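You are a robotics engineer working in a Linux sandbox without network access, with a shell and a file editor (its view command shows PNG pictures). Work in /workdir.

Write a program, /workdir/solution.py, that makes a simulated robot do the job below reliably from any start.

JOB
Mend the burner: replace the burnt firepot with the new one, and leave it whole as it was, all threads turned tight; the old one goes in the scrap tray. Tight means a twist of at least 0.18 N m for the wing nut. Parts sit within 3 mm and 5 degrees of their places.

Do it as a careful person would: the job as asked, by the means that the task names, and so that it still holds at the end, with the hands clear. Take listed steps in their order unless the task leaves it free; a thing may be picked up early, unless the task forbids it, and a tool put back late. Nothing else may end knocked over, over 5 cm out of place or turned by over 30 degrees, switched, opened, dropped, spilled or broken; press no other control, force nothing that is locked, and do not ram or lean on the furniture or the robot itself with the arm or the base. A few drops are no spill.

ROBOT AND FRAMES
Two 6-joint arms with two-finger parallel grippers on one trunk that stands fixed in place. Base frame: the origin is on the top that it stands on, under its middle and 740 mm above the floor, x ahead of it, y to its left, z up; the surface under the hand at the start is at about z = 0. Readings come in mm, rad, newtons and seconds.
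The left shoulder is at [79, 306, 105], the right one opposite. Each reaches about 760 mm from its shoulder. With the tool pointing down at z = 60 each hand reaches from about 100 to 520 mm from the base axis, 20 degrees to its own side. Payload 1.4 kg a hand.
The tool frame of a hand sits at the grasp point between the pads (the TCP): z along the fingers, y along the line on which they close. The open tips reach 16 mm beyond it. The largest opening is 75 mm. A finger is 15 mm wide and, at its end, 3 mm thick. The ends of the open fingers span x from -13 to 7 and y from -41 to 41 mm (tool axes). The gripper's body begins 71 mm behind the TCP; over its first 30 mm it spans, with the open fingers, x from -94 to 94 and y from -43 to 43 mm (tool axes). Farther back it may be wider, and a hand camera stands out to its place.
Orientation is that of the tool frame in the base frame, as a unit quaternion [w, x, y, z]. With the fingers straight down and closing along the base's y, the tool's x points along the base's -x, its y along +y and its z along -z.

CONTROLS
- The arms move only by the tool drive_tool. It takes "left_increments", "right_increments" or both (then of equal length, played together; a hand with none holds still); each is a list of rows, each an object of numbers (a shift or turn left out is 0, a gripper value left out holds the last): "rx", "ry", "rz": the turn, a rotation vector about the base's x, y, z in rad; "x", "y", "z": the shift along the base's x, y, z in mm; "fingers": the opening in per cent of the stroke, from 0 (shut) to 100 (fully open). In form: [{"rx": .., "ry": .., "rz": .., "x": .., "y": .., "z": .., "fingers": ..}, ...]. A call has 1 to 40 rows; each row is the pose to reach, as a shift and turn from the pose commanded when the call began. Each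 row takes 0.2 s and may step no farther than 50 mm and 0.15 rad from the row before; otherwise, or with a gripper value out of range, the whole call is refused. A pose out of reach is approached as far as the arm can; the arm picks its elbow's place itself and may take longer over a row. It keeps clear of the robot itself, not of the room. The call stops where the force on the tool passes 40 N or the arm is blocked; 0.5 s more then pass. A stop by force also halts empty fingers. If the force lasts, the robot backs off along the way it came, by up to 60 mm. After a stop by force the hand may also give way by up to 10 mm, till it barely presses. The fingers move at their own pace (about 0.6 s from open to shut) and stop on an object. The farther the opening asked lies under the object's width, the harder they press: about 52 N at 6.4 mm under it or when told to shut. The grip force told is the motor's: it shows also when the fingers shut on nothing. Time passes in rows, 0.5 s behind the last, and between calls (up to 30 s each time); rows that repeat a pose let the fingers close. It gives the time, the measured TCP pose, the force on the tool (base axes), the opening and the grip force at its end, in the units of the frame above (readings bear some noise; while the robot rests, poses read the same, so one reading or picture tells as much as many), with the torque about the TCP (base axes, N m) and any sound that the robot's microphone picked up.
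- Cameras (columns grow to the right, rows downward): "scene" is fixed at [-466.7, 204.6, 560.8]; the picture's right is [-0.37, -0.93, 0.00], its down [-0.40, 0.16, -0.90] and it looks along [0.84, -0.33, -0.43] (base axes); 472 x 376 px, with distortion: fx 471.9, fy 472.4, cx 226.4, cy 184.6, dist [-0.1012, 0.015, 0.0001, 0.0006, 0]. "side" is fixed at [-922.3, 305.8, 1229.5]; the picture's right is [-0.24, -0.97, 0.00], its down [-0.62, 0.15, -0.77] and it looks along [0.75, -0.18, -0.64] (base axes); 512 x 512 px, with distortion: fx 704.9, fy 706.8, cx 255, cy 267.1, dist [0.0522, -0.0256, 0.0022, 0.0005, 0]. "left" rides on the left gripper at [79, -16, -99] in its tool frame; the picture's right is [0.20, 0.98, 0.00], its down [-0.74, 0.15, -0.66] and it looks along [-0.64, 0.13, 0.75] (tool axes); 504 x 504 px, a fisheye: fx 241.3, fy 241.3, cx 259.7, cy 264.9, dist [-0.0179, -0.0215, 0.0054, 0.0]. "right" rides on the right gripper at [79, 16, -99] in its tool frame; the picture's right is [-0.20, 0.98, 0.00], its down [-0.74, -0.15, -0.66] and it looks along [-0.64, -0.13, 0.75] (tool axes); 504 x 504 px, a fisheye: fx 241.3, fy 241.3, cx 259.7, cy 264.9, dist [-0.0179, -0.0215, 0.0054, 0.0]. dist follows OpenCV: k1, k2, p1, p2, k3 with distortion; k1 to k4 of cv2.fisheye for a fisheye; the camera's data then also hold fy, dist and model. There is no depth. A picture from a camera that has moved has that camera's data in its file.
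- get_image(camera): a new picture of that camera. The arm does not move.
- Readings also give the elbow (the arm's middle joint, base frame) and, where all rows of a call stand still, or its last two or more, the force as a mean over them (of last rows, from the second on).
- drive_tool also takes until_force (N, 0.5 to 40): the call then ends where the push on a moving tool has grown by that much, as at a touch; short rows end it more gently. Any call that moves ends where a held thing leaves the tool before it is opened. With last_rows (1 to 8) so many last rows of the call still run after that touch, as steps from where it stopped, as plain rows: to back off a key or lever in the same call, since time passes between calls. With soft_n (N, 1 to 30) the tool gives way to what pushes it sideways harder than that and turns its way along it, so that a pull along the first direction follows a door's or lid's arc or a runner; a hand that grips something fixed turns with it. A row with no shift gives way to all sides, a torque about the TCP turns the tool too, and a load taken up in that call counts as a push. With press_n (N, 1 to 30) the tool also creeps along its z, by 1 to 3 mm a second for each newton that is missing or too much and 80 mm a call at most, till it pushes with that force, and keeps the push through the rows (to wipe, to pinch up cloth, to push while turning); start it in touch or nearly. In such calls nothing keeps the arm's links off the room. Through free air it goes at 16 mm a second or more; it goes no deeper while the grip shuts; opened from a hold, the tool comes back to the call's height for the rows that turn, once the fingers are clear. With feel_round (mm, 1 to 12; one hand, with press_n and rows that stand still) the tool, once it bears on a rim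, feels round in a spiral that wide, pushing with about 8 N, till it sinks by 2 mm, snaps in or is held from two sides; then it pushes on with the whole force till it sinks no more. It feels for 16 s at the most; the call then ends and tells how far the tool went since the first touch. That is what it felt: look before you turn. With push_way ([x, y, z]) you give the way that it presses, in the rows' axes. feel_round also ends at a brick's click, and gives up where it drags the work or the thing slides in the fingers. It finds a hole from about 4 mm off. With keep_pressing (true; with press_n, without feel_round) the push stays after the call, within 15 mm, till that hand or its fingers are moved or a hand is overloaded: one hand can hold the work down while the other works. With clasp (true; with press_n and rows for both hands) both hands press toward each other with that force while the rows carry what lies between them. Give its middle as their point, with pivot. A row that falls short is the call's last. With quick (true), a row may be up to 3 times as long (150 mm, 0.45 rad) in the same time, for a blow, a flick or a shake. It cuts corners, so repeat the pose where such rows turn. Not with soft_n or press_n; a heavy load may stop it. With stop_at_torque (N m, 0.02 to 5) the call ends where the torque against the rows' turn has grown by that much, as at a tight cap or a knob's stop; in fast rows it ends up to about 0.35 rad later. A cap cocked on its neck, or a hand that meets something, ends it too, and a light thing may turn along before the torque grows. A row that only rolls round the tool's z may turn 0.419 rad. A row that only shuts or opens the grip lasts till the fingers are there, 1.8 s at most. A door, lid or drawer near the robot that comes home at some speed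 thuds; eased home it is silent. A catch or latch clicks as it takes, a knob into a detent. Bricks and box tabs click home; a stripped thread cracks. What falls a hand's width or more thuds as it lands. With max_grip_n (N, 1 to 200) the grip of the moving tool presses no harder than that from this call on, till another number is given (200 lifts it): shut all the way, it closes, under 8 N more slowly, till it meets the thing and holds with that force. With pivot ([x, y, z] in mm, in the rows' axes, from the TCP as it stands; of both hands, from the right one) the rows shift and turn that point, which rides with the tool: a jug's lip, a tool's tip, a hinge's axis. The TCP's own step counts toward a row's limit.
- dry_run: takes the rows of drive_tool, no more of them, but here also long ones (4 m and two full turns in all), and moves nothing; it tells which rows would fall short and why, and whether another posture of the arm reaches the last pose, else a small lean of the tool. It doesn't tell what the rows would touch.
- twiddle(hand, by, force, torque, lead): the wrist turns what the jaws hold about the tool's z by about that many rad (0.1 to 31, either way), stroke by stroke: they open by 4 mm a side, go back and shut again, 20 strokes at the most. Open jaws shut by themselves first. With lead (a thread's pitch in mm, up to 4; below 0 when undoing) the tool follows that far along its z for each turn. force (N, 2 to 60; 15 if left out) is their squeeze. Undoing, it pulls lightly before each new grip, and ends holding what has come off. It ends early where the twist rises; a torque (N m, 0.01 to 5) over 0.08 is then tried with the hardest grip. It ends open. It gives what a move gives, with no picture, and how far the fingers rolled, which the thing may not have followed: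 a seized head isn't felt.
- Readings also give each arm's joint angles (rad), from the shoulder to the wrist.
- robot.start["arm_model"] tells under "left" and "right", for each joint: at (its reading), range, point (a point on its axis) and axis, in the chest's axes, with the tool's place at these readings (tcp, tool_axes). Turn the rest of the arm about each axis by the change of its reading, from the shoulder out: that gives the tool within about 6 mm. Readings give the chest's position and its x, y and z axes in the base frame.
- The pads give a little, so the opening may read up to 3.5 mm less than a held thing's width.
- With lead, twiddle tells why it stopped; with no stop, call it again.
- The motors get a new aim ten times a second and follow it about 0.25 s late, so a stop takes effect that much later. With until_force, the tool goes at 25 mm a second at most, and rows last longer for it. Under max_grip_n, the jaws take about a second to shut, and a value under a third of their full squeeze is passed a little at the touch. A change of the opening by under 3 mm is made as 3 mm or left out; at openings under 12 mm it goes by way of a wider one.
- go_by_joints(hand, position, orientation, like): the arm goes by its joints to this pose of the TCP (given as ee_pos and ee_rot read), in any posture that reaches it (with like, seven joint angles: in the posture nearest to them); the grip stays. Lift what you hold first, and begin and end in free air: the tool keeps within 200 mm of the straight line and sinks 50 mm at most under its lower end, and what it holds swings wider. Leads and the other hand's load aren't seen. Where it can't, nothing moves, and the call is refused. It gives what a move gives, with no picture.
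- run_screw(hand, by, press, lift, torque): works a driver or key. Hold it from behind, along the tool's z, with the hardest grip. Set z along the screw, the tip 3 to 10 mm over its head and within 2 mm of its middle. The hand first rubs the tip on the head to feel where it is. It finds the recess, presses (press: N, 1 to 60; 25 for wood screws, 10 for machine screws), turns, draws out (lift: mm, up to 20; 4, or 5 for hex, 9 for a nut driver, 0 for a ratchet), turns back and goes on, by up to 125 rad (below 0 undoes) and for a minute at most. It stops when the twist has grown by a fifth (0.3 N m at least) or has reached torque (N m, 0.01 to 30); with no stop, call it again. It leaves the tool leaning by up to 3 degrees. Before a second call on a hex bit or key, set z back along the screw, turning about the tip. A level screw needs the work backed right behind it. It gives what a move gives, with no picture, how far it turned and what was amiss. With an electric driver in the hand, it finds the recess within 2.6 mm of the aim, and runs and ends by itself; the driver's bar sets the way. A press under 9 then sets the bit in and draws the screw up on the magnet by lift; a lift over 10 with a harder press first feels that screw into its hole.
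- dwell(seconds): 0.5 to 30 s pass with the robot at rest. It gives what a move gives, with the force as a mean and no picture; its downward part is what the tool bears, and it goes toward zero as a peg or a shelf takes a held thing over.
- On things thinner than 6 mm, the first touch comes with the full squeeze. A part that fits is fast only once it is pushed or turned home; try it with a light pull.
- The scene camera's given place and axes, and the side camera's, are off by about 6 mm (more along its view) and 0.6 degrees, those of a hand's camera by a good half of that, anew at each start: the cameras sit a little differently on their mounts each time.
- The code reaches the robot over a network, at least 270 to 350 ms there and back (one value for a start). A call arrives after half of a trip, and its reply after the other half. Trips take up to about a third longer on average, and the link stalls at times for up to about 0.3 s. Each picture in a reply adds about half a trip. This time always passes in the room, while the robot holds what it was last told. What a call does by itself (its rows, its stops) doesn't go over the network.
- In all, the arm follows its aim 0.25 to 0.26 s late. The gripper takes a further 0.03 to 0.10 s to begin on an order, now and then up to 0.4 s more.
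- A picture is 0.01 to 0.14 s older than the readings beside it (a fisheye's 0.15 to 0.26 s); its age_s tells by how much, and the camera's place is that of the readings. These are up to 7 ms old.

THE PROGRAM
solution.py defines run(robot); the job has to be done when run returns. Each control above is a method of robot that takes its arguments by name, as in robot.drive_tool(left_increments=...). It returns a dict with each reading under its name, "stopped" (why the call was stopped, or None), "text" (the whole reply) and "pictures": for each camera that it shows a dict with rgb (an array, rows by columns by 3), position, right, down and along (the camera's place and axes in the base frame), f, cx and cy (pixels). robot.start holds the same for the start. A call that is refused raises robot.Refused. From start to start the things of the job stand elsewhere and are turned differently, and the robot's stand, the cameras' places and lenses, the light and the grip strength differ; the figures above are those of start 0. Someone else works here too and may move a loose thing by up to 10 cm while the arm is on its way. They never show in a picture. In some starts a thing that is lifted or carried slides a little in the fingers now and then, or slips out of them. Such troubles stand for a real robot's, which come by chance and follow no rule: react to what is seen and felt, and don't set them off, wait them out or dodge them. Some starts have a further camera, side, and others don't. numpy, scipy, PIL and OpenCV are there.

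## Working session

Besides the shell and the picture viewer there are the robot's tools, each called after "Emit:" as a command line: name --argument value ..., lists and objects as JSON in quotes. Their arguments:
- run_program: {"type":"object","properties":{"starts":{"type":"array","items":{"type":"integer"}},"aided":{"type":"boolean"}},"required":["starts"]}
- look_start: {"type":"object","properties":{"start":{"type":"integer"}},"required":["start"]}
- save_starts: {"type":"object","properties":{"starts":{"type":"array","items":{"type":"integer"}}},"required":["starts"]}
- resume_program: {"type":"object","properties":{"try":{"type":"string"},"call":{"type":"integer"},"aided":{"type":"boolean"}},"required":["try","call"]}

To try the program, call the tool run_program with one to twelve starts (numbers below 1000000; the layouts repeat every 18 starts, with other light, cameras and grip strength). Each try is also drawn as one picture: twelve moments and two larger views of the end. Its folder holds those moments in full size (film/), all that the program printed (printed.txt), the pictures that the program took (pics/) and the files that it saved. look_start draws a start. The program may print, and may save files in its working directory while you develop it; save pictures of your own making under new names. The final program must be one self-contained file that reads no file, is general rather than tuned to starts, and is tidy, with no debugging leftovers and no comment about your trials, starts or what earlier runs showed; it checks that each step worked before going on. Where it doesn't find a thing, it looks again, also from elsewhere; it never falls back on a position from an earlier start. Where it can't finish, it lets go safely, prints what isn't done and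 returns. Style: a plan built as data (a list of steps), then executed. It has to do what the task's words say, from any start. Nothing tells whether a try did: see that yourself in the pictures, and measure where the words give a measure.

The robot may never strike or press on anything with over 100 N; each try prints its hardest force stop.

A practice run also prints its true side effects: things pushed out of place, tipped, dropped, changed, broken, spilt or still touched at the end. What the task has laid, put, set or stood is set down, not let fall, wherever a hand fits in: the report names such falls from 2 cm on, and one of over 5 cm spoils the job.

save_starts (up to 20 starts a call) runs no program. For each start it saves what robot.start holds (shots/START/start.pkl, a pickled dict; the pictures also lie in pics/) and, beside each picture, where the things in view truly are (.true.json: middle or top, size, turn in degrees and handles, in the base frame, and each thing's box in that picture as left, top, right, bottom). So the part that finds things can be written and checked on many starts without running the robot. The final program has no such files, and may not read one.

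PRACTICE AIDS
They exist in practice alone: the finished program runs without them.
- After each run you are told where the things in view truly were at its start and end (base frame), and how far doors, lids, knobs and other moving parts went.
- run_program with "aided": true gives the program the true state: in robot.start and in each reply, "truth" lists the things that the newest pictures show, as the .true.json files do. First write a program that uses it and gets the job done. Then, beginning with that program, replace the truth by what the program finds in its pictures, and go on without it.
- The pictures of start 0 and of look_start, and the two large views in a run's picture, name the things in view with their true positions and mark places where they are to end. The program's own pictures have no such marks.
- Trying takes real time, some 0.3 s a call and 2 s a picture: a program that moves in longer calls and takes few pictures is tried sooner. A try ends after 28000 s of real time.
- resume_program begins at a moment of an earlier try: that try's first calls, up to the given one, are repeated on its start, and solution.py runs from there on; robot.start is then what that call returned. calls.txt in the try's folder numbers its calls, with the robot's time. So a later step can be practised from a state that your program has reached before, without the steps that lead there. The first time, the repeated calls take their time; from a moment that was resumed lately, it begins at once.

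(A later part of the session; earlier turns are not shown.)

```bash
cd /workdir && cat src/g_sight.py
```

```text
# ---------------------------------------------------------------- finding the things

TABLE_SPAN, CELL = np.array([[0.0, -760.0], [920.0, 760.0]]), 8.0
LOOKS = (36, 32, 18, 8)


def ramp(values, zero, one):
    return np.clip((values - zero) / (one - zero), 0, 1)


def colours(picture):
    """For each pixel, how much it looks like the yellow table and like the red tray; and its look beside the table's.

    A look is a cell in the space of two hues, brightness and texture."""
    if not hasattr(picture, "classes"):
        r, g, b = np.moveaxis(np.log(cv2.GaussianBlur(picture.rgb.astype(np.float32), (0, 0), 0.9) + 6), -1, 0)
        warm, yellow = r - g, g - b
        likely = (warm > 0) & (warm < 0.4) & (yellow > 0.25) & (g > 4)
        w, y, lit = [np.median(v[likely]) for v in (warm, yellow, g)] if likely.sum() > 500 else (0.2, 0.5, 5.0)
        table = ramp(yellow, 0.5 * y, 0.7 * y) * ramp(abs(warm - w), 0.25, 0.15) * ramp(g - lit, -1.5, -1.1)
        texture = cv2.GaussianBlur(np.hypot(*np.gradient(g)), (0, 0), 1.5)
        looks = np.array([(warm - w + 0.8) / 0.06, (yellow - y + 1.2) / 0.08, (g - lit + 3.4) / 0.25,
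                          np.log(texture / 0.008 + 1e-6) / 0.45])
        picture.classes = np.dstack([table, ramp(warm - w, 0.3, 0.45)]).astype(np.float32)
        picture.looks = np.ravel_multi_index(looks.astype(int), LOOKS, "clip")
    return picture.classes, picture.looks


def likeness(picture, part):
    """For each pixel, how much more its look goes with the part than with the picture at large.

    Texture counts only for a small part, which has it all over."""
    def spread(looks):
        counts = np.bincount(looks, minlength=np.prod(LOOKS)).reshape(LOOKS)
        return ndimage.gaussian_filter(counts / len(looks), [0.9] * 3 + [0.9 if part.high[0] < 25 else 8])

    present = colours(picture)[1]
    own, usual = spread(np.concatenate(part.looks)), spread(present[picture.inside(np.dstack(np.indices(present.shape)[::-1]))])
    return (own / (own + 3 * usual + 2e-6)).astype(np.float32).ravel()[present]


def colours_at(picture, camera, points):
    """The two colour classes at points of the base frame, and whether the points are in the picture."""
    pixels = picture.pixels(carry(inv(camera), points))
    table, red = np.moveaxis(sample(colours(picture)[0], pixels), -1, 0)
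    return table, red, picture.inside(pixels)


def plane(span, step, height=0.0):
    """A grid of points over a span of x and y."""
    axes = [np.arange(low, high + step / 2, step) for low, high in zip(*span)]
    return np.stack(np.meshgrid(*axes, [height], indexing="ij"), -1)[:, :, 0]


def stencil(length, width, yaw, step, reach, middle=(0, 0)):
    """A turned rectangle on a grid of this step, with soft edges."""
    reach = step * np.ceil(reach / step)
    local = plane([(-reach, -reach), (reach, reach)], step) @ spin(yaw)
    beyond = (np.abs(local[..., :2] - middle) - [length / 2, width / 2]).max(-1)
    return ramp(beyond, step / 2, -step / 2).astype(np.float32)


def mean_under(layer, weights):
    return cv2.filter2D(layer.astype(np.float32), -1, weights / weights.sum(), borderType=cv2.BORDER_CONSTANT)


def stands_out(picture, thing, pose, screens):
    """How well the thing's top shows at this pose in the camera's frame, with the table all round it."""
    length, width, height = thing.patch
    border = 8 + 0.15 * width
    top = plane(np.outer([-0.4, 0.4], [length, width]), width / 6, height).reshape(-1, 3)
    edge = Shape(border)
    for z in (0, height):
        edge.loop(ring(length + 2 * border, width + 2 * border, border, z, 1))
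    eye = inv(pose)[:3, 3]
    around = edge.edges[~thing.shape.hides(eye, 3 * edge.edges[:, :3] - 2 * eye, border / 2), :3]
    points = carry(pose, np.vstack([top, around]))
    table, red, shown = colours_at(picture, np.eye(4), points)
    right = np.r_[(red if thing.red else 1 - table)[:len(top)], table[len(top):]]
    right = np.where(shown & unhidden(points, screens), right, 0.5)
    return right[:len(top)].mean() * right[len(top):].sum() / max(len(around), 1)


def patches(picture, camera, thing, span):
    """Poses on the table at which the picture shows a patch of about the thing's size amid bare table."""
    length, width, height = thing.patch
    step, border = np.clip(width / 10, 2.5, 8), 8 + 0.15 * width
    top = plane(span, step, height)
    table, red, shown = colours_at(picture, camera, top)
    below, _, shown_below = colours_at(picture, camera, top * [1, 1, 0])
    inner = np.where(shown, red if thing.red else 1 - table, 0.4)
    outer = np.maximum(np.where(shown, table, 0.4), 0.7 * below * shown_below)
    yaws = np.arange(0, np.pi, np.pi / 18 if length > width else np.pi)
    scores = []
    for yaw in yaws:
        own, near, far = (stencil(length + k * border, width + k * border, yaw, step, 0.7 * length + 2 * border)
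                          for k in (-0.2, 0.6, 2.6))
        scores.append(mean_under(inner, own) * mean_under(outer, far - near))
    best = cv2.GaussianBlur(np.max(scores, 0), (0, 0), 1)
    peaks = np.argwhere((best == cv2.dilate(best, np.ones((9, 9)))) & (best > 0.4))
    peaks = sorted(map(tuple, peaks), key=lambda cell: -best[cell])[:30]
    return [flat(*top[cell][:2], yaws[np.argmax([score[cell] for score in scores])]) for cell in peaks]


def on_map(chart, points):
    """The values of a chart of the table at points of the base frame."""
    cells = (points[..., 1::-1] - TABLE_SPAN[0, ::-1]) / CELL
    return sample(np.pad(chart.astype(np.float32), 1), cells + 1)


def bare_table(views):
    """A chart of where some of the views, each a picture and its camera's pose, show the table itself."""
    cells = plane(TABLE_SPAN, CELL)
    seen = [colours_at(picture, camera, cells) for picture, camera in views]
    return np.max([cv2.morphologyEx(table * shown, cv2.MORPH_OPEN, np.ones((3, 3))) for table, _, shown in seen], 0)


def leaflet_pose(views, bare):
    """Where a leaflet best explains what is hidden of the table, and how well."""
    top = np.zeros(bare.shape, np.uint8)
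    cv2.fillConvexPoly(top, cv2.convexHull(np.argwhere(bare > 0.5)[:, ::-1].astype(np.int32)), 1)
    card = np.linspace(*LEAFLET_CARD, 11)[1::2]
    layers = np.zeros((len(card),) + bare.shape)
    for (picture, camera), (layer, (_, height)) in itertools.product(views, zip(layers, card)):
        eye, points = camera[:3, 3], plane(TABLE_SPAN, CELL, height)
        table, _, shown = colours_at(picture, camera, points)
        behind = on_map(top, eye + (points - eye) * eye[2] / max(eye[2] - height, 1))
        layer += shown * ((1 - table) * behind - 2 * table) / len(views)
    length, width = LEAFLET_FOOT
    yaws = np.arange(0, 2 * np.pi, np.pi / 72)
    scores = []
    for yaw in yaws:
        foot, wider = (stencil(length + more, width + more, yaw, CELL, 290) for more in (0, 50))
        scores.append(mean_under(bare, wider - foot) - 4 * mean_under(bare, foot) + 0.2 * sum(
            mean_under(layer, stencil(length, CELL, yaw, CELL, 240, (0, y))) for layer, (y, _) in zip(layers, card)))
    k, i, j = np.unravel_index(np.argmax(scores), np.shape(scores))
    return flat(*(TABLE_SPAN[0] + CELL * np.array([i, j])), yaws[k]), scores[k][i, j]


def filling(thing, count, random):
    """Points strewn through a thing."""
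    points = random.uniform(thing.low, thing.high, (20 * count, 3))
    inside = [(points @ planes[:, :3].T + planes[:, 3]).max(1) < 0 for planes in thing.shape.solids]
    return points[np.any(inside, 0)][:count]


class Cloud:
    """Evidence for a part at each cell of a box over the table."""

    def __init__(self, part, reach, evidence, random):
        self.part, self.random = part, random
        self.corner, self.step = np.r_[part.place[:2] - reach, -12.0], max(reach / 70, 2.0)
        cells = np.moveaxis(np.indices((int(2 * reach / self.step),) * 2 + (int(156 / self.step),)), 0, -1)
        self.values = evidence(self.corner + self.step * cells.reshape(-1, 3)).reshape(cells.shape[:3])
        self.body = filling(part, 70, random) - part.middle

    def score(self, axes, middles):
        """The mean evidence within the part, for each of these axes and places of its middle."""
        cells = (middles[..., None, :] + self.body @ np.swapaxes(axes, -1, -2) - self.corner) / self.step
        return ndimage.map_coordinates(self.values, np.moveaxis(cells, -1, 0), order=1, cval=-0.4).mean(-1)

    def poses(self, count=2400):
        """For each lie, level or askew, different poses at which the part scores best, with their scores."""
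        def turns(spread):
            return Rotation.from_rotvec(random.normal(0, spread, (count, 3)) * np.where(askew[:, None], 1, UP)).as_matrix()

        part, random, askew = self.part, self.random, np.arange(count) % 2 == 1
        odds = np.maximum(ndimage.gaussian_filter(self.values, 0.2 * part.high[1] / self.step + 0.5), 0).ravel() ** 4 + 1e-30
        cells = random.choice(odds.size, count, p=odds / odds.sum())
        middles = self.corner + self.step * np.transpose(np.unravel_index(cells, self.values.shape))
        lies = random.integers(len(part.lies), size=count)
        axes = turns(0.3) @ [spin(random.uniform(0, 2 * np.pi)) @ tilted(part.lies[i].tilt) for i in lies]
        scores = self.score(axes, middles)
        for spread in part.high[0] * np.geomspace(1, 0.06, 50):
            tries = turns(0.003 * spread) @ axes, middles + random.normal(0, 0.3 * spread, (count, 3))
            new = self.score(*tries)
            better = new > scores
            axes[better], middles[better], scores[better] = tries[0][better], tries[1][better], new[better]
        found = []
        for kind in np.unique(2 * lies + askew):
            left = np.flatnonzero(2 * lies + askew == kind)
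            found.append([])
            while len(left) and len(found[-1]) < 24:
                i = left[scores[left].argmax()]
                found[-1].append((scores[i], frame(middles[i] - axes[i] @ part.middle, axes[i])))
                alike = np.einsum("nij,ij->nj", axes[left], axes[i])
                turned = 3 - np.abs(alike[:, :2]).sum(1) - alike[:, 2] > (6 / part.high[0]) ** 2
                left = left[turned | (np.linalg.norm(middles[left] - middles[i], axis=1) > 15)]
        return found


class Eyes:
    """Draws what is known of the things, and of the hands that look at them, out of pictures."""

    def __init__(self, belief, things, burner):
        self.belief, self.things, self.burner = belief, things, burner
        self.random = np.random.default_rng(0)
        self.free_table = None

    def scenery(self, picture, thing):
        """The thing's shape with the larger parts on it, and all else that may hide it."""
        shape, back = Shape().add(thing.shape), inv(picture.pose_at(self.belief.mean))
        screens = [(picture.fingers, inv(picture.hand.mount), 1.5)]
        for other in self.things:
            if other.holder is thing and other.patch[1] > 20:
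                shape.add(other.shape, other.local)
            elif other is not thing and other.known:
                screens.append((other.shape, back @ other.pose, -0.3 if other is thing.holder else 1.0))
        return shape, screens

    def view(self, picture, thing):
        """The thing's expected pose in the camera's frame, and how that changes with the belief."""
        def pose_at(mean):
            return inv(picture.pose_at(mean)) @ thing.pose_at(mean)

        parts = np.r_[picture.hand.part, thing.part, thing.holder.part if isinstance(thing.holder, Thing) else []]
        return pose_at(self.belief.mean), self.belief.slope(pose_at, parts.astype(int))

    def expected(self, picture, thing):
        """The best fit near the pose that the thing is believed to have."""
        guess, slope = self.view(picture, thing)
        cover = slope @ self.belief.cover @ slope.T
        spread = np.sqrt(np.diag(cover))
        shape, screens = self.scenery(picture, thing)
        reach = int(np.clip(6 + 700 * spread[:3].max() / norm(guess[:3, 3]), 8, 60))
        turns = np.arange(1, min(2 * spread[5], np.pi / 2) * thing.high[0] / 5 + 0.5) * 5 / thing.high[0]
        loose = 4 * cover + doubt(1.0, 0.5, thing.high * [0, 0, 0.7])
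        guesses = [guess @ flat(0, 0, yaw) for yaw in np.r_[0, turns, -turns]]
        return locate(picture, shape, guesses, loose, screens, reach)

    def elsewhere(self, picture, thing):
        """The best fit among the patches that may be the thing: near its last place, if it had one."""
        camera = picture.pose_at(self.belief.mean)
        span = thing.pose[:2, 3] + np.outer([-1, 1], [150 + thing.high[0]] * 2) if thing.known else TABLE_SPAN
        shape, screens = self.scenery(picture, thing)
        poses = [inv(camera) @ pose for pose in patches(picture, camera, thing, span)]
        scores = [stands_out(picture, thing, pose, screens) for pose in poses]
        turns = np.arange(0, np.pi, np.pi / 10) if thing.patch[0] == thing.patch[1] else [0, 0.08, -0.08]
        loose = doubt([12, 12, 10], [3, 3, 8], (0, 0, thing.patch[2]))
        fits = [locate(picture, shape, [poses[i] @ flat(0, 0, yaw) for yaw in turns], loose, screens, 8)
                for i in np.argsort(scores)[::-1][:3] if scores[i] > 0.45]
        for fit in fits:
            fit.colour = stands_out(picture, thing, fit.pose, screens)
        return max(fits, key=lambda fit: fit.merit * fit.colour, default=Fit(np.eye(4)))

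    def learn(self, picture, thing, fit, rough=0.0):
        guess, slope = self.view(picture, thing)
        noise = 4 * fit.cover + doubt(0.1, 0.05, thing.high * [0, 0, 0.7])
        noise += doubt(rough, 0.2 * rough, inv(fit.pose)[:3, 3])
        self.belief.learn(slope, apart(guess, fit.pose), noise)

    def alike(self, picture, thing, fit):
        """The fit, or its like turned by half a turn, whichever is nearer to the thing's believed pose."""
        guess = self.view(picture, thing)[0]
        if abs(yaw_of(inv(guess) @ fit.pose)) > np.pi / 2:
            half = block_diag(spin(np.pi), spin(np.pi))
            fit.pose, fit.cover = fit.pose @ flat(0, 0, np.pi), half @ fit.cover @ half
        return fit

    def agrees(self, picture, thing, fit):
        guess, slope = self.view(picture, thing)
        return self.belief.surprise(slope, apart(guess, fit.pose), 4 * fit.cover + doubt(3, 1.5)) < 25

    def adopt(self, picture, thing, fit, rough=0.0):
        """Take it that the thing stands on the table where this fit shows it."""
        pose = picture.pose_at(self.belief.mean) @ fit.pose
        thing.set(None, flat(*pose[:2, 3], yaw_of(pose)), (80, 80, 2.5), (0.3, 0.3, 20))
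        self.learn(picture, thing, fit, rough)

    def discover(self, pictures, thing):
        """Search all these pictures for a thing; take the clearest sighting, then all that agree with it."""
        thing.found = False
        sightings = [(self.elsewhere(picture, thing), picture) for picture in pictures]
        for fit, picture in sorted(sightings, key=lambda sighting: -sighting[0].merit):
            if fit.share * fit.colour > 0.52:
                fit = self.alike(picture, thing, fit)
                if not thing.found:
                    self.adopt(picture, thing, fit, 2.0)
                elif self.agrees(picture, thing, fit):
                    self.learn(picture, thing, fit, 2.0)
        return thing.found

    def see(self, picture, thing):
        """Correct what is known of a thing from a new picture; tells whether it shows there."""
        if thing.holder is None:
            place = picture.hand.tool[:3, 3]
            same = thing.seen_from is not None and thing.seen_from[0] is picture.hand
            far = min(norm(place - thing.seen_from[1]) / 250, 1) if same else 1
            thing.loosen(np.array([1, 1, 0]) * (0.15 + 3 * far), (0, 0, 0.1 + 0.6 * far))
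            self.belief.fade(thing.part[2:5], np.exp(-far), thing.slack[2:5])
            thing.seen_from = picture.hand, place
        elif thing.holder is picture.hand:
            thing.loosen((0.3, 0.05, 0.3), (0.1, 1, 0.1))
        fit = self.expected(picture, thing)
        if fit.share < 0.62 and thing.holder is picture.hand:
            thing.loosen((2.5, 0.2, 2.5), (0.3, 6, 0.3))
            fit = max(fit, self.expected(picture, thing), key=lambda fit: fit.merit)
        elif fit.share < 0.62 and thing.holder is None and tilt_of(thing.pose) < 0.1:
            other = self.elsewhere(picture, thing)
            if other.share * other.colour > 0.42 and other.merit > 1.1 * fit.merit:
                fit = self.alike(picture, thing, other)
                if not self.agrees(picture, thing, fit):
                    self.adopt(picture, thing, fit)
                    return True
        shows = fit.share > (0.36 if thing.lies is NUT_LIES else 0.42) and fit.count > 6 + 0.4 * thing.high[0]
        if shows:
            self.learn(picture, thing, fit)
            for part in self.things:
                if part.lies and thing in (part, part.holder):
                    self.note_looks(picture, part)
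        return shows

    # -- parts that have fallen

    def note_looks(self, picture, part):
        points = carry(inv(picture.pose_at(self.belief.mean)) @ part.pose, filling(part, 150, self.random))
        pixels = picture.pixels(points[unhidden(points, self.scenery(picture, part)[1])])
        columns, rows = np.round(pixels[picture.inside(pixels)]).astype(int).T
        part.looks = [*part.looks[-12:], colours(picture)[1][rows, columns]]

    def strange(self, picture, part):
        """For each pixel, how much it shows something else where the table, or the burner's dark top, is due."""
        def due(height, within):
            points = rays * (camera[2, 3] - height) / np.maximum(-rays @ camera[2, :3], 0.05)[..., None]
            free = np.float32(within(carry(camera, points)))
            free[free > 0] *= unhidden(points[free > 0], screens)
            return cv2.resize(free, (picture.width, picture.height))

        camera = picture.pose_at(self.belief.mean)
        rays = picture.rays(np.dstack(np.mgrid[:picture.height:3, :picture.width:3][::-1]) + 1)
        screens = [(shape, place, 5) for shape, place, _ in self.scenery(picture, part)[1]]
        table = due(0, lambda points: on_map(self.free_table > 20, points))
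        top = due(BASE_TOP + 6, lambda points: (np.abs(carry(inv(self.burner.pose), points)[..., :2]) < (90, 52)).all(-1))
        light = np.log(picture.tone[..., 1])
        lighter = ramp(light - np.percentile(light[top > 0], 30), 0.2, 0.45) if top.any() else 0
        return (table + top * lighter) * (1 - colours(picture)[0][..., 0])

    def signs(self, picture, part):
        """For each pixel, how much it speaks for the part."""
        like = likeness(picture, part)
        return like if part.lies is NUT_LIES else np.maximum(like * 0.85, self.strange(picture, part))

    def evidence(self, pictures, part, points):
        """For each point, how much the pictures speak for the part being there."""
        total = np.zeros(len(points), np.float32)
        views = [carry(inv(picture.pose_at(self.belief.mean)), points) for picture in pictures]
        pixels = [picture.pixels(view) for picture, view in zip(pictures, views)]
        likes = [sample(self.signs(picture, part), spots) for picture, spots in zip(pictures, pixels)]
        likely = np.max(likes, 0) > 0.3
        for picture, view, spots, like in zip(pictures, views, pixels, likes):
            shown = picture.inside(spots)
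            shown[shown & likely] = unhidden(view[shown & likely], self.scenery(picture, part)[1])
            total += shown * (like - 0.4)
        gaps = [np.linalg.norm(points[likely] - other.place, axis=1) - 22 if other.lies is NUT_LIES
                else other.distance(points[likely]) + other.margin
                for other in self.things if other.known and other is not part]
        total[np.flatnonzero(likely)[np.min(gaps, 0) < -1.5]] = -0.6 * len(pictures)
        return total / len(pictures)

    def fix_view(self, picture, mark):
        """Correct a picture's camera by a mark, if that is in view, and keep it so."""
        if picture.inside(picture.pixels(carry(self.view(picture, mark)[0], mark.middle))):
            self.see(picture, mark)
        camera = picture.pose_at(self.belief.mean)
        picture.pose_at = lambda mean: camera
        return picture

    def at_rest(self, part, pose):
        """The lie nearest to a pose; the pose made level, unless the part leans on something; whether it could be so."""
        lie, pose = max(((lie, pose @ flat(0, 0, yaw)) for lie in part.lies for yaw in (0, np.pi)),
                        key=lambda both: tilted(both[0].tilt)[2] @ both[1][2, :3])
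        others, middle = [other for other in self.things if other.known and other is not part], carry(pose, part.middle)
        level = max(other.top * (np.abs(carry(inv(other.pose), middle)[:2]) < other.high[:2]).all() for other in others)
        rest = part.resting(lie.tilt)
        rest = flat(*middle[:2], yaw_of(pose @ inv(rest)), level) @ rest
        above = middle[2] - carry(rest, part.middle)[2]
        level = tilt_of(pose @ inv(rest)) < 0.1 + 3 / part.high[0] and abs(above) < 11
        gap = min(other.distance(carry(pose, part.shape.edges[:, :3])).min() for other in others)
        return lie, rest if level or (gap > 7 and above < 15) else pose, level or abs(gap) < 7

    def track_down(self, pictures, part, reach):
        """Find a part within reach of its last place, however it lies: by its looks, then by its edges."""
        def fits(pose):
            return [locate(picture, part.shape, [inv(camera) @ pose], doubt(4, 3, part.middle), screen, 8, 1)
                    for picture, camera, screen in zip(pictures, cameras, screens)]

        def worth(pose, fits):
            score = cloud.score(pose[:3, :3], carry(pose, part.middle))
            return sum(fit.merit for fit in fits) * (1 if self.at_rest(part, pose)[2] else 0.7) * (1 + score - best)

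        part.found, heading = False, part.pose[:3, 0]
        cloud = Cloud(part, reach, lambda points: self.evidence(pictures, part, points), self.random)
        kinds = cloud.poses()
        best = max(kind[0][0] for kind in kinds)
        guesses = [pose for kind in kinds for score, pose in kind if score > min(best - 0.15, kind[0][0] - 0.06)]
        cameras = [picture.pose_at(self.belief.mean) for picture in pictures]
        screens = [self.scenery(picture, part)[1] for picture in pictures]
        poses = []
        for picture, camera, screen in zip(pictures, cameras, screens):
            near = [inv(camera) @ pose for pose in guesses]
            poses += [camera @ fit.pose for fit in likely_fits(picture, part.shape, near, doubt(5, 8, part.middle), screen, 8, 8)]
        pose, seen = max(((pose, fits(pose)) for pose in poses), key=lambda both: worth(*both), default=(None, []))
        seen = [(picture, fit) for picture, fit in zip(pictures, seen) if fit.share > 0.42]
        if not seen or best + max(fit.share for _, fit in seen) < 0.55:
            return False
        part.set(None, pose, 15, 15)
        for picture, fit in seen:
            self.learn(picture, part, fit, 1.0)
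        part.lie, pose, _ = self.at_rest(part, part.pose)
        if part.standing and pose[:3, 0] @ heading < 0:
            pose = pose @ flat(0, 0, np.pi)
        level = tilt_of(pose @ inv(part.resting(part.lie.tilt))) < 0.001
        part.set(None, pose, (9, 9, 2.5), 0.8 if level else 2.5)
        return True
```

```bash
cd /workdir && cat src/h_job.py | sed -n 360,700p; cat src/i_plan.py
```

```text
    def leave(self, thing, place, support, spread):
        """Open, note where the thing now lies, with the tilt that it has at this place, and rise clear of it."""
        hand = thing.holder
        hand.let_go(np.clip(thing.width + 15, thing.lie.hold.opening, STROKE))
        pose = frame(thing.pose[:3, 3], spin(yaw_of(thing.pose @ inv(place))) @ place[:3, :3])
        thing.set(support, inv(support.pose) @ pose if support else pose, *spread)
        hand.rise(thing.rise + 10, 12)

    def set_down(self, thing, place, support=None):
        """Leave a held thing at place() on the table or in the tray, by touch."""
        def goal():
            return place() @ inv(thing.local)

        hand = self.busy = thing.holder
        if support:
            self.come_to(hand, goal, support, 55)
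            self.aim(hand, lambda: raised(goal(), 28), support, 1.5)
        else:
            self.room.travel(hand, hand.solve(hand.leaning(raised(goal(), 50)))[0])
            self.watch(hand)
        hand.reach(raised(goal(), 14), 2)
        height = hand.lower(goal(), np.arange(4, -21, -4))
        if abs(height) > 13 or not hand.holds(thing):
            raise Trouble("the %s didn't come to stand" % thing.name)
        self.leave(thing, place(), support, ((2, 2, 1.5), (0.3, 0.3, 4)))
        if not self.watch(hand, support, thing):
            thing.lose()
        hand.rise(25)

    def park(self, thing, onward=None):
        """Leave a held thing on the free table, lying as it did, where it can be taken in one of the onward ways."""
        spot = self.free_spot(thing, thing.lie.tilt, onward)
        if spot is None:
            raise Trouble("there is no free spot for the " + thing.name)
        self.set_down(thing, lambda: spot)

    def take(self, thing, ways):
        """Pick a thing up in one of these ways; where none suits the place it lies at, move it instead."""
        pinches = [Way(cost + 12, hand, grasp) for cost, grasp in thing.pinches() for hand in self.hands]
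        direct = self.best_pick(thing, ways, thing.pose, thing.holder)
        easy = self.best_pick(thing, self.ways(thing, thing.lie) + sorted(pinches, key=first), thing.pose, thing.holder)
        if not easy.hand:
            thing.lose()
            raise Trouble("no hand reaches the " + thing.name)
        if direct.cost < easy.cost + ways[0].cost + 7:
            self.pick(thing, direct)
        else:
            self.pick(thing, easy)
            self.park(thing, ways)
            if not easy.grasp.hold.leans:
                thing.lose()

    def tip(self, thing):
        """Let a held thing go at the tilt from which it rolls on toward standing."""
        spot = self.free_spot(thing, thing.lie.release)
        if spot is None:
            self.park(thing, self.ways_to_tip(thing))
        else:
            self.set_down(thing, lambda: spot)
            thing.lose()

    def stand_up(self, thing):
        """See to it that a part which may have fallen is found, and the right way up."""
        for _ in range(16):
            if not thing.known:
                self.search(thing)
            elif thing.standing:
                return
            elif thing.held:
                self.tip(thing)
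            else:
                self.take(thing, self.ways_to_tip(thing))
        raise Trouble("the %s won't stand" % thing.name)

    def fetch(self, thing, seat):
        """Get a thing into a hand that can bring it to the seat; gives the pose or the strokes that go with the grasp."""
        for _ in range(5):
            self.stand_up(thing)
            if not thing.held:
                self.take(thing, self.ways_to(thing, seat))
            if thing.held:
                effort, way = self.way_in(thing.holder, thing, thing.grasp, seat)
                if effort < np.inf:
                    return way
                self.park(thing, self.ways_to(thing, seat))
        raise Trouble("I can't get a good hold of the " + thing.name)

    def lay_aside(self, thing, seat):
        """Stand a thing on the table, clear of the burner, where it can be taken for the seat."""
        for _ in range(4):
            self.stand_up(thing)
            points = carry(thing.pose, thing.points)
            if not thing.held:
                if thing.pose[2, 3] < 8 and min(other.distance(points).min() for other in self.room.obstacles([thing])) > 25:
                    return
                self.take(thing, self.ways_to(thing, seat))
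            if thing.held:
                self.park(thing, self.ways_to(thing, seat))
        raise Trouble("the %s doesn't come to lie clear" % thing.name)

    def lies_in(self, thing, tray):
        """Whether a thing lies level on the tray's floor; one that is lost is searched for first."""
        if not thing.known:
            self.search(thing)
        pose = inv(tray.pose) @ thing.pose
        level = tilt_of(pose @ inv(thing.resting(thing.lie.tilt))) < 0.1 and carry(pose, thing.corners)[:, 2].min() < 14
        return level and not thing.held and (np.abs(carry(pose, thing.middle)[:2]) < 32).all()

    def discard(self, thing, seat):
        """Stand a thing in the tray."""
        if not self.lies_in(thing, seat.support):
            pose = self.fetch(thing, seat)
            self.set_down(thing, lambda: seat.support.pose @ pose, seat.support)
            if not self.lies_in(thing, seat.support):
                raise Trouble("the %s doesn't stand well in the %s" % (thing.name, seat.support.name))

    def off_seat(self, thing, seat):
        return inv(seat.support.pose @ flat(seat.x, 0, 0, seat.z)) @ thing.pose

    def seated(self, thing, seat):
        off = self.off_seat(thing, seat)
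        return norm(off[:2, 3]) < 3 and abs(off[2, 3]) < 3.5 and tilt_of(off) < np.radians(3.5)

    def fit_in(self, thing, seat):
        """Put the pot into its pocket, or the bar over its studs."""
        def goal(shift=(0, 0), height=0.0):
            return seat.support.pose @ pose @ frame((*shift, height)) @ inv(thing.local)

        pose = self.fetch(thing, seat)
        hand, heights = thing.holder, np.r_[np.arange(seat.entry - 5, 0, -7), -2, -6]
        self.come_to(hand, goal, seat.support, seat.entry + 50)
        self.aim(hand, lambda: goal(height=seat.entry + 16), seat.support, 1.5, looks=1)
        for shift in PECKS:
            self.aim(hand, lambda: goal(shift, seat.entry + 4), seat.support, 0.7, looks=4)
            height = hand.lower(goal(shift), heights)
            if height > 8:
                hand.wiggle(goal(shift, height - 4.5), thing.place)
                hand.lower(goal(shift), heights[heights < height - 4])
            thing.loosen((1, 0, 1), (0, 3, 0))
            self.watch(hand, seat.support)
            if self.seated(thing, seat):
                break
            hand.go(hand.line(raised(hand.tool, goal(height=seat.entry + 6)[2, 3] - hand.tool[2, 3]), 6), free=False)
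        else:
            raise Trouble("the %s won't go in" % thing.name)
        self.leave(thing, seat.support.pose @ pose, seat.support, ((1, 1, 2), (1, 2, 1)))
        if not self.watch(hand, seat.support, thing) or not self.seated(thing, seat):
            thing.lose()
            raise Trouble("the %s doesn't sit in its place" % thing.name)
        thing.set(seat.support, flat(*thing.local[:2, 3], yaw_of(thing.local), seat.z))
        hand.rise(25)

    # -- the nuts

    def set_nut(self, nut, seat, yaw, height):
        nut.set(seat.support, flat(seat.x, 0, yaw, np.clip(height, seat.z, THREAD_START)))
        nut.lie, nut.width = nut.lies[0], nut.lies[0].hold.width

    def on_stud(self, nut, seat):
        """Whether a nut is on this stud; one that is lost is searched for first."""
        if not nut.known:
            self.search(nut)
            off = self.off_seat(nut, seat)
            if norm(off[:2, 3]) < 7 and tilt_of(off) < 0.3 and off[2, 3] > -6:
                self.set_nut(nut, seat, yaw_of(off), seat.z + off[2, 3])
        return nut.holder is seat.support

    def come_to_nut(self, nut, seat, twist):
        """Bring open fingers round a nut on its stud, twisted so against its wings; gives the strokes and their yaw."""
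        height = nut.local[2, 3]
        _, hand, grasp = self.ways_to(nut, seat)[0]
        strokes = self.way_in(hand, nut, grasp, seat)[1]
        self.come_to(hand, lambda: strokes.pose(strokes.low + np.pi / 2, height), seat.support, 65, STROKE_OPENING)
        grasp = next((way.grasp for way in self.ways_to(nut, seat) if way.hand is hand), grasp)
        strokes = self.way_in(hand, nut, grasp, seat)[1] or strokes
        for end in (strokes.high, strokes.low):
            self.come_to(hand, lambda: strokes.pose(end, height), seat.support, 45)
        nut.loosen((0.3, 0.3, 1.0), (0, 0, 50))
        self.check(hand, nut)
        self.set_nut(nut, seat, yaw_of(nut.local), nut.local[2, 3])
        height = nut.local[2, 3]
        yaw = strokes.low + (yaw_of(nut.local) + twist - strokes.low) % np.pi
        self.come_to(hand, lambda: strokes.pose(yaw, height), seat.support, 35)
        self.aim(hand, lambda: strokes.pose(yaw, height + 14), seat.support, 1.5, looks=1)
        return strokes, yaw

    def stroke(self, strokes, nut, yaws, step, limit):
        """Shut the fingers on a nut and turn it from one yaw to the other; tells whether that met this torque."""
        hand, height = strokes.hand, nut.local[2, 3]
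        hand.reach(strokes.pose(yaws[0], height), 1.4, 10, tries=2, free=False)
        end = max(height + PITCH * (yaws[1] - yaws[0]) / (2 * np.pi), strokes.seat.z)
        stopped = hand.drive(strokes.sweep(yaws, (height, end), step), 0, free=False, wait=2, quick=True, stop_at_torque=limit)
        if stopped and not hand.holds(nut):
            hand.grip(0)
        if not hand.holds(nut):
            raise Trouble("the fingers missed the " + nut.name)
        self.set_nut(nut, strokes.seat, yaws[1] + TWIST * np.sign(yaws[0] - yaws[1]), end)
        return bool(stopped)

    def lifts_off(self, strokes, nut, yaw):
        """Lift a gripped nut off its stud, if a light pull moves it."""
        hand = strokes.hand
        if not strokes.comes_up(yaw, nut.local[2, 3]):
            return False
        self.taken(hand, nut, flat(0, 0, TWIST) @ strokes.grasp)
        hand.rise(12, 5, free=False)
        self.watch(hand, strokes.seat.support)
        hand.rise(20)
        return True

    def unscrew(self, nut, seat):
        """Turn a nut off its stud by half turns, and lift it."""
        strokes, yaw = self.come_to_nut(nut, seat, TWIST)
        hand = strokes.hand
        if nut.local[2, 3] > THREAD_START - 2.5:
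            # At the end of the stud it may lie loose, or be caught askew: then it is first turned in.
            hand.reach(strokes.pose(yaw, nut.local[2, 3]), 1.4, 10, tries=2, free=False)
            hand.grip(0)
            if hand.holds(nut) and self.lifts_off(strokes, nut, yaw):
                return
            self.stroke(strokes, nut, (yaw, strokes.low), 0.2, 0.3)
            strokes.swing((strokes.low, strokes.high), nut.local[2, 3])
            self.stroke(strokes, nut, (strokes.high, strokes.low), 0.2, 0.3)
            yaw = strokes.low
        for count in range(20):
            height = nut.local[2, 3]
            if count % 3 == 1:
                self.aim(hand, lambda: strokes.pose(yaw, height), seat.support, 1.3, looks=1, free=False)
            near_end = height > THREAD_START - 2
            if self.stroke(strokes, nut, (yaw, strokes.high), 0.1 if count < 2 else 0.3, 0.45 if near_end else 5):
                raise Trouble("the %s doesn't turn" % nut.name)
            if near_end and self.lifts_off(strokes, nut, strokes.high):
                return
            yaw = strokes.low
            strokes.swing((strokes.high, yaw), nut.local[2, 3])
        raise Trouble("the %s doesn't come off" % nut.name)

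    def take_off(self, nut, seat):
        """Unscrew a nut and stand it on the table."""
        if self.on_stud(nut, seat):
            self.unscrew(nut, seat)
        self.lay_aside(nut, seat)

    def start_thread(self, nut, seat):
        """Set a nut on its stud and give it half a turn, till it holds against a pull; gives the strokes."""
        def goal(shift=(0, 0), height=STUD_TOP):
            strokes.take(frame((*shift, 0)) @ inv(nut.local))
            return strokes.pose(strokes.high, height)

        strokes = self.fetch(nut, seat)
        hand, ends, pressed = strokes.hand, (strokes.high, strokes.low), THREAD_START - 4.5
        self.come_to(hand, goal, seat.support, 35)
        for shift in PECKS:
            self.aim(hand, lambda: goal(height=STUD_TOP + 9), seat.support, 1.3, looks=1)
            self.aim(hand, lambda: goal(shift, STUD_TOP + 2.8), seat.support, 0.6, looks=4)
            hand.go(hand.line(goal(shift, pressed), 3), free=False)
            goal()
            hand.go(strokes.sweep(ends, (pressed, pressed), 0.14), free=False)
            if not hand.holds(nut):
                raise Trouble("the %s has left the fingers" % nut.name)
            if not strokes.comes_up(strokes.low, THREAD_START - 1):
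                hand.load = None
                self.set_nut(nut, seat, strokes.low + TWIST, THREAD_START - PITCH / 2)
                return strokes
            hand.go(strokes.sweep(ends[::-1], (STUD_TOP + 9,) * 2, 0.14))
            nut.loosen((1, 0, 1), (0, 3, 0))
        self.recover()
        self.park(nut, self.ways_to(nut, seat))
        raise Trouble("the %s doesn't take the thread" % nut.name)

    def screw_on(self, nut, seat):
        """Run a nut down its stud by half turns, and turn it tight."""
        if self.on_stud(nut, seat) and nut.local[2, 3] > THREAD_START - 1.5:
            self.unscrew(nut, seat)
        if nut.holder is seat.support:
            strokes, yaw = self.come_to_nut(nut, seat, -TWIST)
        else:
            strokes = self.start_thread(nut, seat)
            strokes.swing((strokes.low, strokes.high), nut.local[2, 3])
            yaw = strokes.high
        hand, friction = strokes.hand, [0.08]
        for count in range(20):
            height = nut.local[2, 3]
            if count % 3 == 0:
                self.aim(hand, lambda: strokes.pose(yaw, height), seat.support, 1.3, looks=1, free=False)
            step, limit = (0.3, 0.3) if height > seat.z + 1.7 else (0.085, 0.17)
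            if not self.stroke(strokes, nut, (yaw, strokes.low), step, limit):
                friction.append(hand.torque[2])
            elif self.tighten(strokes, nut, np.median(friction) + TIGHT):
                break
            yaw = strokes.high
            strokes.swing((strokes.low, yaw), nut.local[2, 3])
        else:
            raise Trouble("the %s doesn't get tight" % nut.name)
        hand.let_go(STROKE_OPENING)
        hand.rise(30, 10)
        nut.loosen((0.3, 0.3, 2.5), (0, 0, 20))
        if not self.watch(hand, seat.support, nut) or not self.seated(nut, seat):
            raise Trouble("the %s isn't down on the bar" % nut.name)
        hand.rise(25)

    def tighten(self, strokes, nut, enough):
        """Turn on by small steps till the twist reads enough; False where the stroke ends first."""
        hand, height = strokes.hand, nut.local[2, 3]
        off = yaw_of(inv(strokes.seat.support.pose) @ hand.tool @ inv(strokes.grasp)) - strokes.low
        twists = [hand.torque[2]]
        for yaw in np.arange(strokes.low + wrap(off - np.pi / 2) + np.pi / 2, strokes.low, -0.045)[1:]:
            hand.drive([hand.posture(strokes.pose(yaw, height))], free=False)
            twists.append(hand.torque[2])
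            if np.mean(twists[-2:]) > enough or twists[-1] > enough + 0.12:
                self.set_nut(nut, strokes.seat, yaw + TWIST, height)
                return True
        return False

    # -- when something goes wrong

    def recover(self):
        """Bring the busy hand into free air, with its load if it still has it."""
        hand = self.busy
        if hand is None:
            return
        if hand.load:
            hand.grip(0)
            if not hand.holds(hand.load):
                hand.load.lose()
                hand.load = None
        if not hand.load:
            hand.let_go(min(max(hand.gap + 20, STROKE_OPENING), STROKE))
        if self.room.clearance(hand, hand.angles)[0] < 25:
            hand.rise(45, 10, free=False)

    def give_up(self):
        """Stand down what a hand still holds, and lift the hands."""
        for hand in self.hands:
            if hand.load:
                self.park(hand.load)
        self.rest()
# ---------------------------------------------------------------- the plan

Step = namedtuple("Step", "action thing seat words")

PLAN = [
    Step(Job.wake, None, None, "lift the hands"),
    Step(Job.survey, None, None, "find the things"),
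    Step(Job.take_off, "first nut", "first stud", "unscrew the first wing nut and lay it aside"),
    Step(Job.take_off, "second nut", "second stud", "unscrew the second wing nut and lay it aside"),
    Step(Job.lay_aside, "bar", "pillars", "lay the baffle bar aside"),
    Step(Job.discard, "old pot", "tray", "put the burnt firepot in the scrap tray"),
    Step(Job.fit_in, "new pot", "pocket", "set the new firepot in the burner"),
    Step(Job.fit_in, "bar", "pillars", "put the baffle bar back"),
    Step(Job.screw_on, "first nut", "first stud", "screw the first wing nut on, tight"),
    Step(Job.screw_on, "second nut", "second stud", "screw the second wing nut on, tight"),
    Step(Job.rest, None, None, "take the hands clear"),
]
TRIES = 10


def attempt(robot, action, *arguments):
    """Do something; tells whether it went well, and prints why if it didn't."""
    try:
        action(*arguments)
        return True
    except (Trouble, robot.Refused, np.linalg.LinAlgError) as trouble:
        print("Trouble:", str(trouble)[:110])
        return False


def run(robot):
    job = Job(robot)
    for number, step in enumerate(PLAN):
        arguments = (job.things[step.thing], job.seats[step.seat]) if step.thing else ()
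        for _ in range(TRIES):
            if attempt(robot, step.action, job, *arguments):
                break
            attempt(robot, job.recover)
        else:
            attempt(robot, job.give_up)
            print("Not done:", "; ".join(left.words for left in PLAN[number:]))
            return
    print("The burner is mended.")
```

```bash
cd /workdir && cat src/f_room.py
```

```text
# ---------------------------------------------------------------- the things and the ways to hold them

# Where the pads meet and the line on which they close, in the thing's frame; the gap that the thing gives there;
# the opening that clears it; the tool's leans about that line, in degrees. A mere pinch has only gap and opening.
Hold = namedtuple("Hold", "point across width opening leans")

# A way to lie: the thing's tilt about its x and y, its hold then, and the tilt from which it rolls on toward standing.
Lie = namedtuple("Lie", "tilt hold release")

# The tool's pose in a thing's frame, with the hold that it makes.
Grasp = namedtuple("Grasp", "pose hold")

TWIST = np.radians(15)
STEEP = (0, 12, 24, 32, 36, 39, 42, 45)
POT_WALLS = Hold((0, 0, 44), (0, 1, 0), 53.7, 75, (0, 8, 16, 24, 33, 42, 50, 55, 59, 62))
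POT_LIES = [Lie((0, 0), POT_WALLS, None),
            Lie((81, 0), Hold((0, 19, 30), (0, 0, 1), 60, 75, (0, 12, 24)), (26, 0)),
            Lie((0, 81), POT_WALLS, (0, 10)),
            Lie((0, 180), POT_WALLS, (0, 100))]
BAR_LIES = [Lie((0, 0), Hold((0, 0, 13.5), (0, 1, 0), 25.5, 53, (0, 8, 16, 24)), None),
            Lie((97, 0), Hold((0, 4, 10), (0, 0, 1), 20, 34, (0, 12, 24)), (45, 0)),
            Lie((180, 0), Hold((0, 0, 1), (0, 1, 0), 27.5, 41, (0, 12, 24)), (122, 0))]
NUT_WINGS = Hold((0, 0, 15.5), (1, 0, 0), 37, 54, STEEP)
NUT_LIES = [Lie((0, 0), Hold((0, 0, 8.3), (np.sin(TWIST), np.cos(TWIST), 0), 13.5, 41, (0, 4, 8, 12, 16)), None),
            Lie((90, 0), NUT_WINGS, (12, 0)),
            Lie((116, 0), NUT_WINGS, (28, 0)),
            Lie((180, 0), NUT_WINGS, (116, 0))]


def tilted(tilt):
    return turn(np.radians([*tilt, 0]))


def over_table(tool, opening):
    """How far the gripper's body, and the fingers, keep off the table at this pose."""
    return [(carry(tool, balls[:, :3])[:, 2] - balls[:, 3]).min()
            for balls in (ARM_BALLS[ARM_BALLS[:, 0] == 6, 1:], finger_balls(opening))]


class Thing:
    """Something that lies about, or is carried by a holder: a hand or another thing.

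    patch is the length, width and height of the top by which it is picked out from the table; top is the
    height at which things can lie on it. A part also has its ways to lie, standing first, the rise by which
    the fingers clear it, and its weight beside a firepot's."""

    def __init__(self, name, shape, belief, patch=None, lies=(), rise=0.0, weight=0.0, top=0.0, red=False, margin=0.0):
        self.name, self.shape, self.belief, self.patch, self.lies = name, shape, belief, patch, lies
        self.rise, self.weight, self.top, self.red, self.margin = rise, weight, top, red, margin
        self.part = belief.add(np.zeros(6))
        self.corners = np.vstack(shape.corners)
        self.low, self.high = self.corners.min(0), self.corners.max(0)
        self.middle = (self.low + self.high) / 2
        sides = [np.linspace(a, b, int((b - a) / 24) + 2) for a, b in zip(self.low + 2, self.high - 2)]
        self.points = np.array(list(itertools.product(*sides)))
        self.looks = []
        self.lie, self.width = (lies[0], lies[0].hold.width) if lies else (None, None)
        self.set(None, np.eye(4))
        self.found = False

    def set(self, holder, pose, shift=0.0, tilt=0.0):
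        """Note that it now has this pose in the holder's frame (None: the base's), give or take mm and degrees."""
        self.holder, self.found, self.seen_from = holder, True, None
        self.anchor = frame(PAD * UP if isinstance(holder, Hand) else pose[:3, 3])
        self.offset = inv(self.anchor) @ pose
        self.slack = np.sqrt(np.diag(doubt(shift, tilt)))
        self.belief.fade(self.part, 0.0, self.slack)

    def lose(self):
        """Keep its pose only as the last one known."""
        self.set(None, self.pose)
        self.found = False

    def loosen(self, shift, tilt):
        """Grow less sure of its pose, along and about the holder's axes."""
        self.belief.loosen(self.part, doubt(shift, tilt))

    def pose_at(self, mean):
        pose = nudged(self.anchor, mean[self.part]) @ self.offset
        return self.holder.pose_at(mean) @ pose if self.holder else pose

    @property
    def pose(self):
        return self.pose_at(self.belief.mean)

    @property
    def local(self):
        """Its pose in the frame of its holder."""
        return nudged(self.anchor, self.belief.mean[self.part]) @ self.offset

    @property
    def place(self):
        return carry(self.pose, self.middle)

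    @property
    def underside(self):
        return carry(self.pose, self.corners)[:, 2].min()

    @property
    def known(self):
        return self.holder.known if isinstance(self.holder, Thing) else self.found

    @property
    def held(self):
        return isinstance(self.holder, Hand)

    @property
    def standing(self):
        return not self.lies or self.lie is self.lies[0]

    @property
    def grasp(self):
        """The grasp by which a hand holds it."""
        return Grasp(inv(self.local), self.lie.hold)

    def resting(self, tilt):
        """Its pose at this tilt, touching the table under the origin."""
        axes = tilted(tilt)
        return frame([*-(axes @ self.middle)[:2], -(self.corners @ axes[2]).min()], axes)

    def grasps(self, lie):
        """The grasps, each with a cost, for this way to lie; the fingertips keep off what it lies on."""
        hold, up = lie.hold, tilted(lie.tilt)[2]
        leans = np.radians(np.unique(np.r_[hold.leans, np.negative(hold.leans)]))
        for across, lean in itertools.product(np.outer([1, -1], hold.across), leans):
            along = turn(across * lean) @ unit(across * (up @ across) - up)
            for shift in (0, -22, 22) if hold is POT_WALLS and abs(lean) > 0.9 else (0,):
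                pose = frame(hold.point - PAD * along + [shift, 0, 0], np.c_[np.cross(across, along), across, along])
                lift = max(0.8 - over_table(self.resting(lie.tilt) @ pose, hold.opening)[1], 0)
                if lift < 6:
                    yield 3.5 * abs(lean) / leans[-1] + abs(shift) / 10, Grasp(frame(lift * up) @ pose, hold)

    def pinches(self):
        """Grasps from above, each with a cost, that shut on whatever part of it lies between the fingers."""
        pose = self.pose
        for yaw, lean, shift in itertools.product(np.arange(12) * np.pi / 6, (0, -0.35, 0.35, -0.7, 0.7), (0, -0.55, 0.55)):
            tool = frame(carry(pose, self.middle + [shift * self.high[0], 0, 0]),
                         spin(yaw_of(pose) + yaw) @ turn([0, lean, 0]) @ DOWN)
            edges = carry(inv(tool) @ pose, self.shape.edges[:, :3])
            edges = edges[np.abs(edges[:, 0]) < 9]
            low, high = edges.min(0), edges.max(0)
            width = high[1] - low[1]
            if width < STROKE - 10:
                tool = tool @ frame([0, low[1] + width / 2, min(high[2], low[2] + 25) - 16])
                tool = raised(tool, max(self.underside + 0.8 - over_table(tool, width)[1], 0))
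                yield (2 * abs(lean) + 5 * abs(shift) + 3 * abs(np.sin(2 * yaw)),
                       Grasp(inv(pose) @ tool, Hold(None, None, width, width + 10, None)))

    def load(self, offset):
        """Balls that cover it in the tool's frame."""
        return np.c_[carry(offset, self.points), np.full(len(self.points), 3.0)]

    def distance(self, points):
        """About how far these points lie from it."""
        local = carry(inv(self.pose), points).astype(np.float32)
        outside = np.linalg.norm(np.maximum(np.maximum(self.low - local, local - self.high), 0), axis=-1)
        close = outside < 110
        inner = [(local[close] @ planes[:, :3].T + planes[:, 3]).max(-1) for planes in self.shape.solids]
        outside[close] = np.where(outside[close] > 0, np.maximum(np.min(inner, 0), outside[close]), np.min(inner, 0))
        return outside - self.margin


# ---------------------------------------------------------------- the room between the things

def high_posture(swing, roll=0.0, shoulder=-0.1):
    """The hand well above all things, leaning outward."""
    return np.array([swing, shoulder, -0.55 - shoulder, -0.08, 0.0, roll])


class Room:
    """Finds ways for the arms past the things and past each other."""

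    def __init__(self, hands, things):
        self.hands, self.things = hands, things
        self.random = np.random.default_rng(0)

    def other(self, hand):
        return self.hands[hand is self.hands[0]]

    def rest(self, hand):
        return high_posture(0.15 * np.sign(hand.linkage.foot[1, 3]), shoulder=-0.35)

    def obstacles(self, but=()):
        return [thing for thing in self.things if thing.known and not thing.held and thing not in but]

    def gaps(self, hand, middles, radii, things, parked=True):
        """How far each ball of a hand keeps from these things, from the other arm and from its own."""
        other = self.other(hand)
        theirs, sizes = (part[1:len(ARM_BALLS) + 4:2] for part in other.balls(self.rest(other) if parked else other.angles))
        gaps = (np.linalg.norm(middles[..., None, :] - theirs, axis=-1) - sizes).min(-1) - 42
        for thing in things:
            gaps[..., 2:] = np.minimum(gaps[..., 2:], thing.distance(middles[..., 2:, :]))
        own = np.linalg.norm(middles[..., 13:, None, :] - middles[..., None, :4, :], axis=-1) - radii[:4] - 35
        gaps[..., 13:] = np.minimum(gaps[..., 13:], own.min(-1))
        return gaps - radii

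    def clearance(self, hand, angles, parked=True):
        """At each posture, the least gap to anything, and the least height over the table."""
        middles, radii = hand.balls(angles, load=hand.burden)
        heights = (middles[..., 2:, 2] - radii[2:]).min(-1)
        return np.minimum(self.gaps(hand, middles, radii, self.obstacles(), parked).min(-1), heights), heights

    def hidden(self, hand, tool, thing):
        """The share of a thing that other things hide from a hand's camera at this pose of its tool."""
        points = carry(thing.pose, thing.shape.edges[::5, :3])
        eye = carry(tool, hand.mount[:3, 3])
        others = [other for other in self.obstacles([thing]) if other.holder is not thing]
        return np.any([other.shape.hides(carry(inv(other.pose), eye), carry(inv(other.pose), points)) for other in others], 0).mean()

    def effort(self, hand, poses, opening, thing, support=None, load=None):
        """How awkward it is to work on a thing at these tool poses; infinite where one is out of reach or blocked.

        The fingers may come close to the table, to the support and to what is on that."""
        postures, room = [], np.inf
        for pose in poses:
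            angles, left = hand.solve(pose)
            if left < 0.015:
                return np.inf
            postures.append(angles)
            room = min(room, left)
        near = [other for other in self.obstacles([thing]) if support and support in (other, other.holder)]
        middles, radii = hand.balls(np.array(postures), opening, load)
        wide = self.gaps(hand, middles, radii, self.obstacles(near + [thing])).min(0)
        close = np.min([middles[..., 2]] + [other.distance(middles) for other in near], (0, 1)) - radii
        arm, fingers = slice(2, len(ARM_BALLS)), slice(len(ARM_BALLS), len(ARM_BALLS) + 2 * len(FINGER_BALLS))
        gap, rub = min(wide.min(), close[arm].min()), -1.5 - min(wide[fingers].min(), close[fingers].min())
        if gap < -8 or rub > 3:
            return np.inf
        return 25 * max(0.1 - room, 0) + (max(22 - gap, 0) / 9) ** 2 + 5 * max(rub, 0)

    def way(self, hand, goal, parked=True):
        """Postures from here to the goal, joined by even turns of the joints, and the least gap on the way."""
        origin = hand.angles
        shares = np.linspace(0, 1, 17)[1:, None]

        def judge(vias):
            ends = np.concatenate([np.tile(origin, (len(vias), 1, 1)), vias, np.tile(goal, (len(vias), 1, 1))], 1)
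            steps = np.diff(ends, axis=1)
            postures = ends[:, :-1, None] + steps[:, :, None] * shares
            gaps, heights = self.clearance(hand, postures, parked)
            lengths = np.linalg.norm(steps * [350, 350, 300, 220, 150, 80], axis=-1)
            risks = (np.maximum(28 - gaps, 0) / 9) ** 3 + np.maximum(75 - heights, 0) / 30
            risks += bool(hand.load) * np.maximum(heights - 130, 0) / 40
            risks += np.maximum(80 - hand.linkage.outreach(postures), 0)
            costs = (lengths * (1 + risks.mean(-1))).sum(-1)
            best = costs.argmin()
            return vias[best], gaps[best].min(), heights[best].max()

        def lifted(angles, height, back=0):
            pose = hand.pose_at(hand.belief.mean, angles)
            return hand.solve(hand.leaning(frame(spin(angles[0]) @ [-back, 0, height]) @ pose))[0]

        direct = np.linspace(origin, goal, 4)[1:3]
        seeds = [direct] + [[lifted(origin, a), lifted(goal, b)] for a, b in itertools.product((15, 50, 120), repeat=2)]
        seeds += [[lifted(a, *shift), lifted(b, *shift)] for a, b in (direct, (origin, goal))
                  for shift in itertools.product((20, 70), (0, 50, 100))]
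        seeds += [[high_posture(q[0], q[5], shoulder) for q in (origin, goal)] for shoulder in (-0.1, -0.5)]
        limits = hand.linkage.low + 0.04, hand.linkage.high - 0.04
        vias, gap, height = judge(np.clip(seeds, *limits))
        enough = min(20, self.clearance(hand, np.array([origin, goal]), parked)[0].min() - 1)
        for spread in (0.3, 0.2, 0.2, 0.1, 0.1, 0.05):
            if gap > enough and (height < 160 or not hand.load):
                break
            tries = vias + self.random.normal(0, spread, (40, 2, 6)) * self.random.random((40, 2, 1)) * [1, 1, 1, 1, 0.6, 2]
            tries[0] = vias
            vias, gap, height = judge(np.clip(tries, *limits))
        if gap < min(0, enough) - 6:
            raise Trouble("there is no free way for the %s arm" % hand.side)
        return ([] if np.abs(vias - direct).max() < 0.03 else list(vias)) + [goal], gap

    def travel(self, hand, goal, opening=None, parked=True):
        """Move a hand to a posture, after the other one has gone to its rest."""
        if parked:
            self.settle(self.other(hand))
        if opening is not None and abs(opening - hand.opening) > 1:
            hand.grip(opening)
        postures = self.way(hand, goal, parked)[0]
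        pace = (26.0, 0.14) if hand.load else (42.0, 0.25)
        goals = [g for a, b in zip([hand.angles] + postures, postures) for g in hand.arc(a, b, *pace)]
        hand.go(goals, quick=hand.load is None)

    def settle(self, hand):
        """Bring a hand to its rest."""
        if np.abs(hand.angles - self.rest(hand)).max() > 0.08:
            self.travel(hand, self.rest(hand), parked=False)
```

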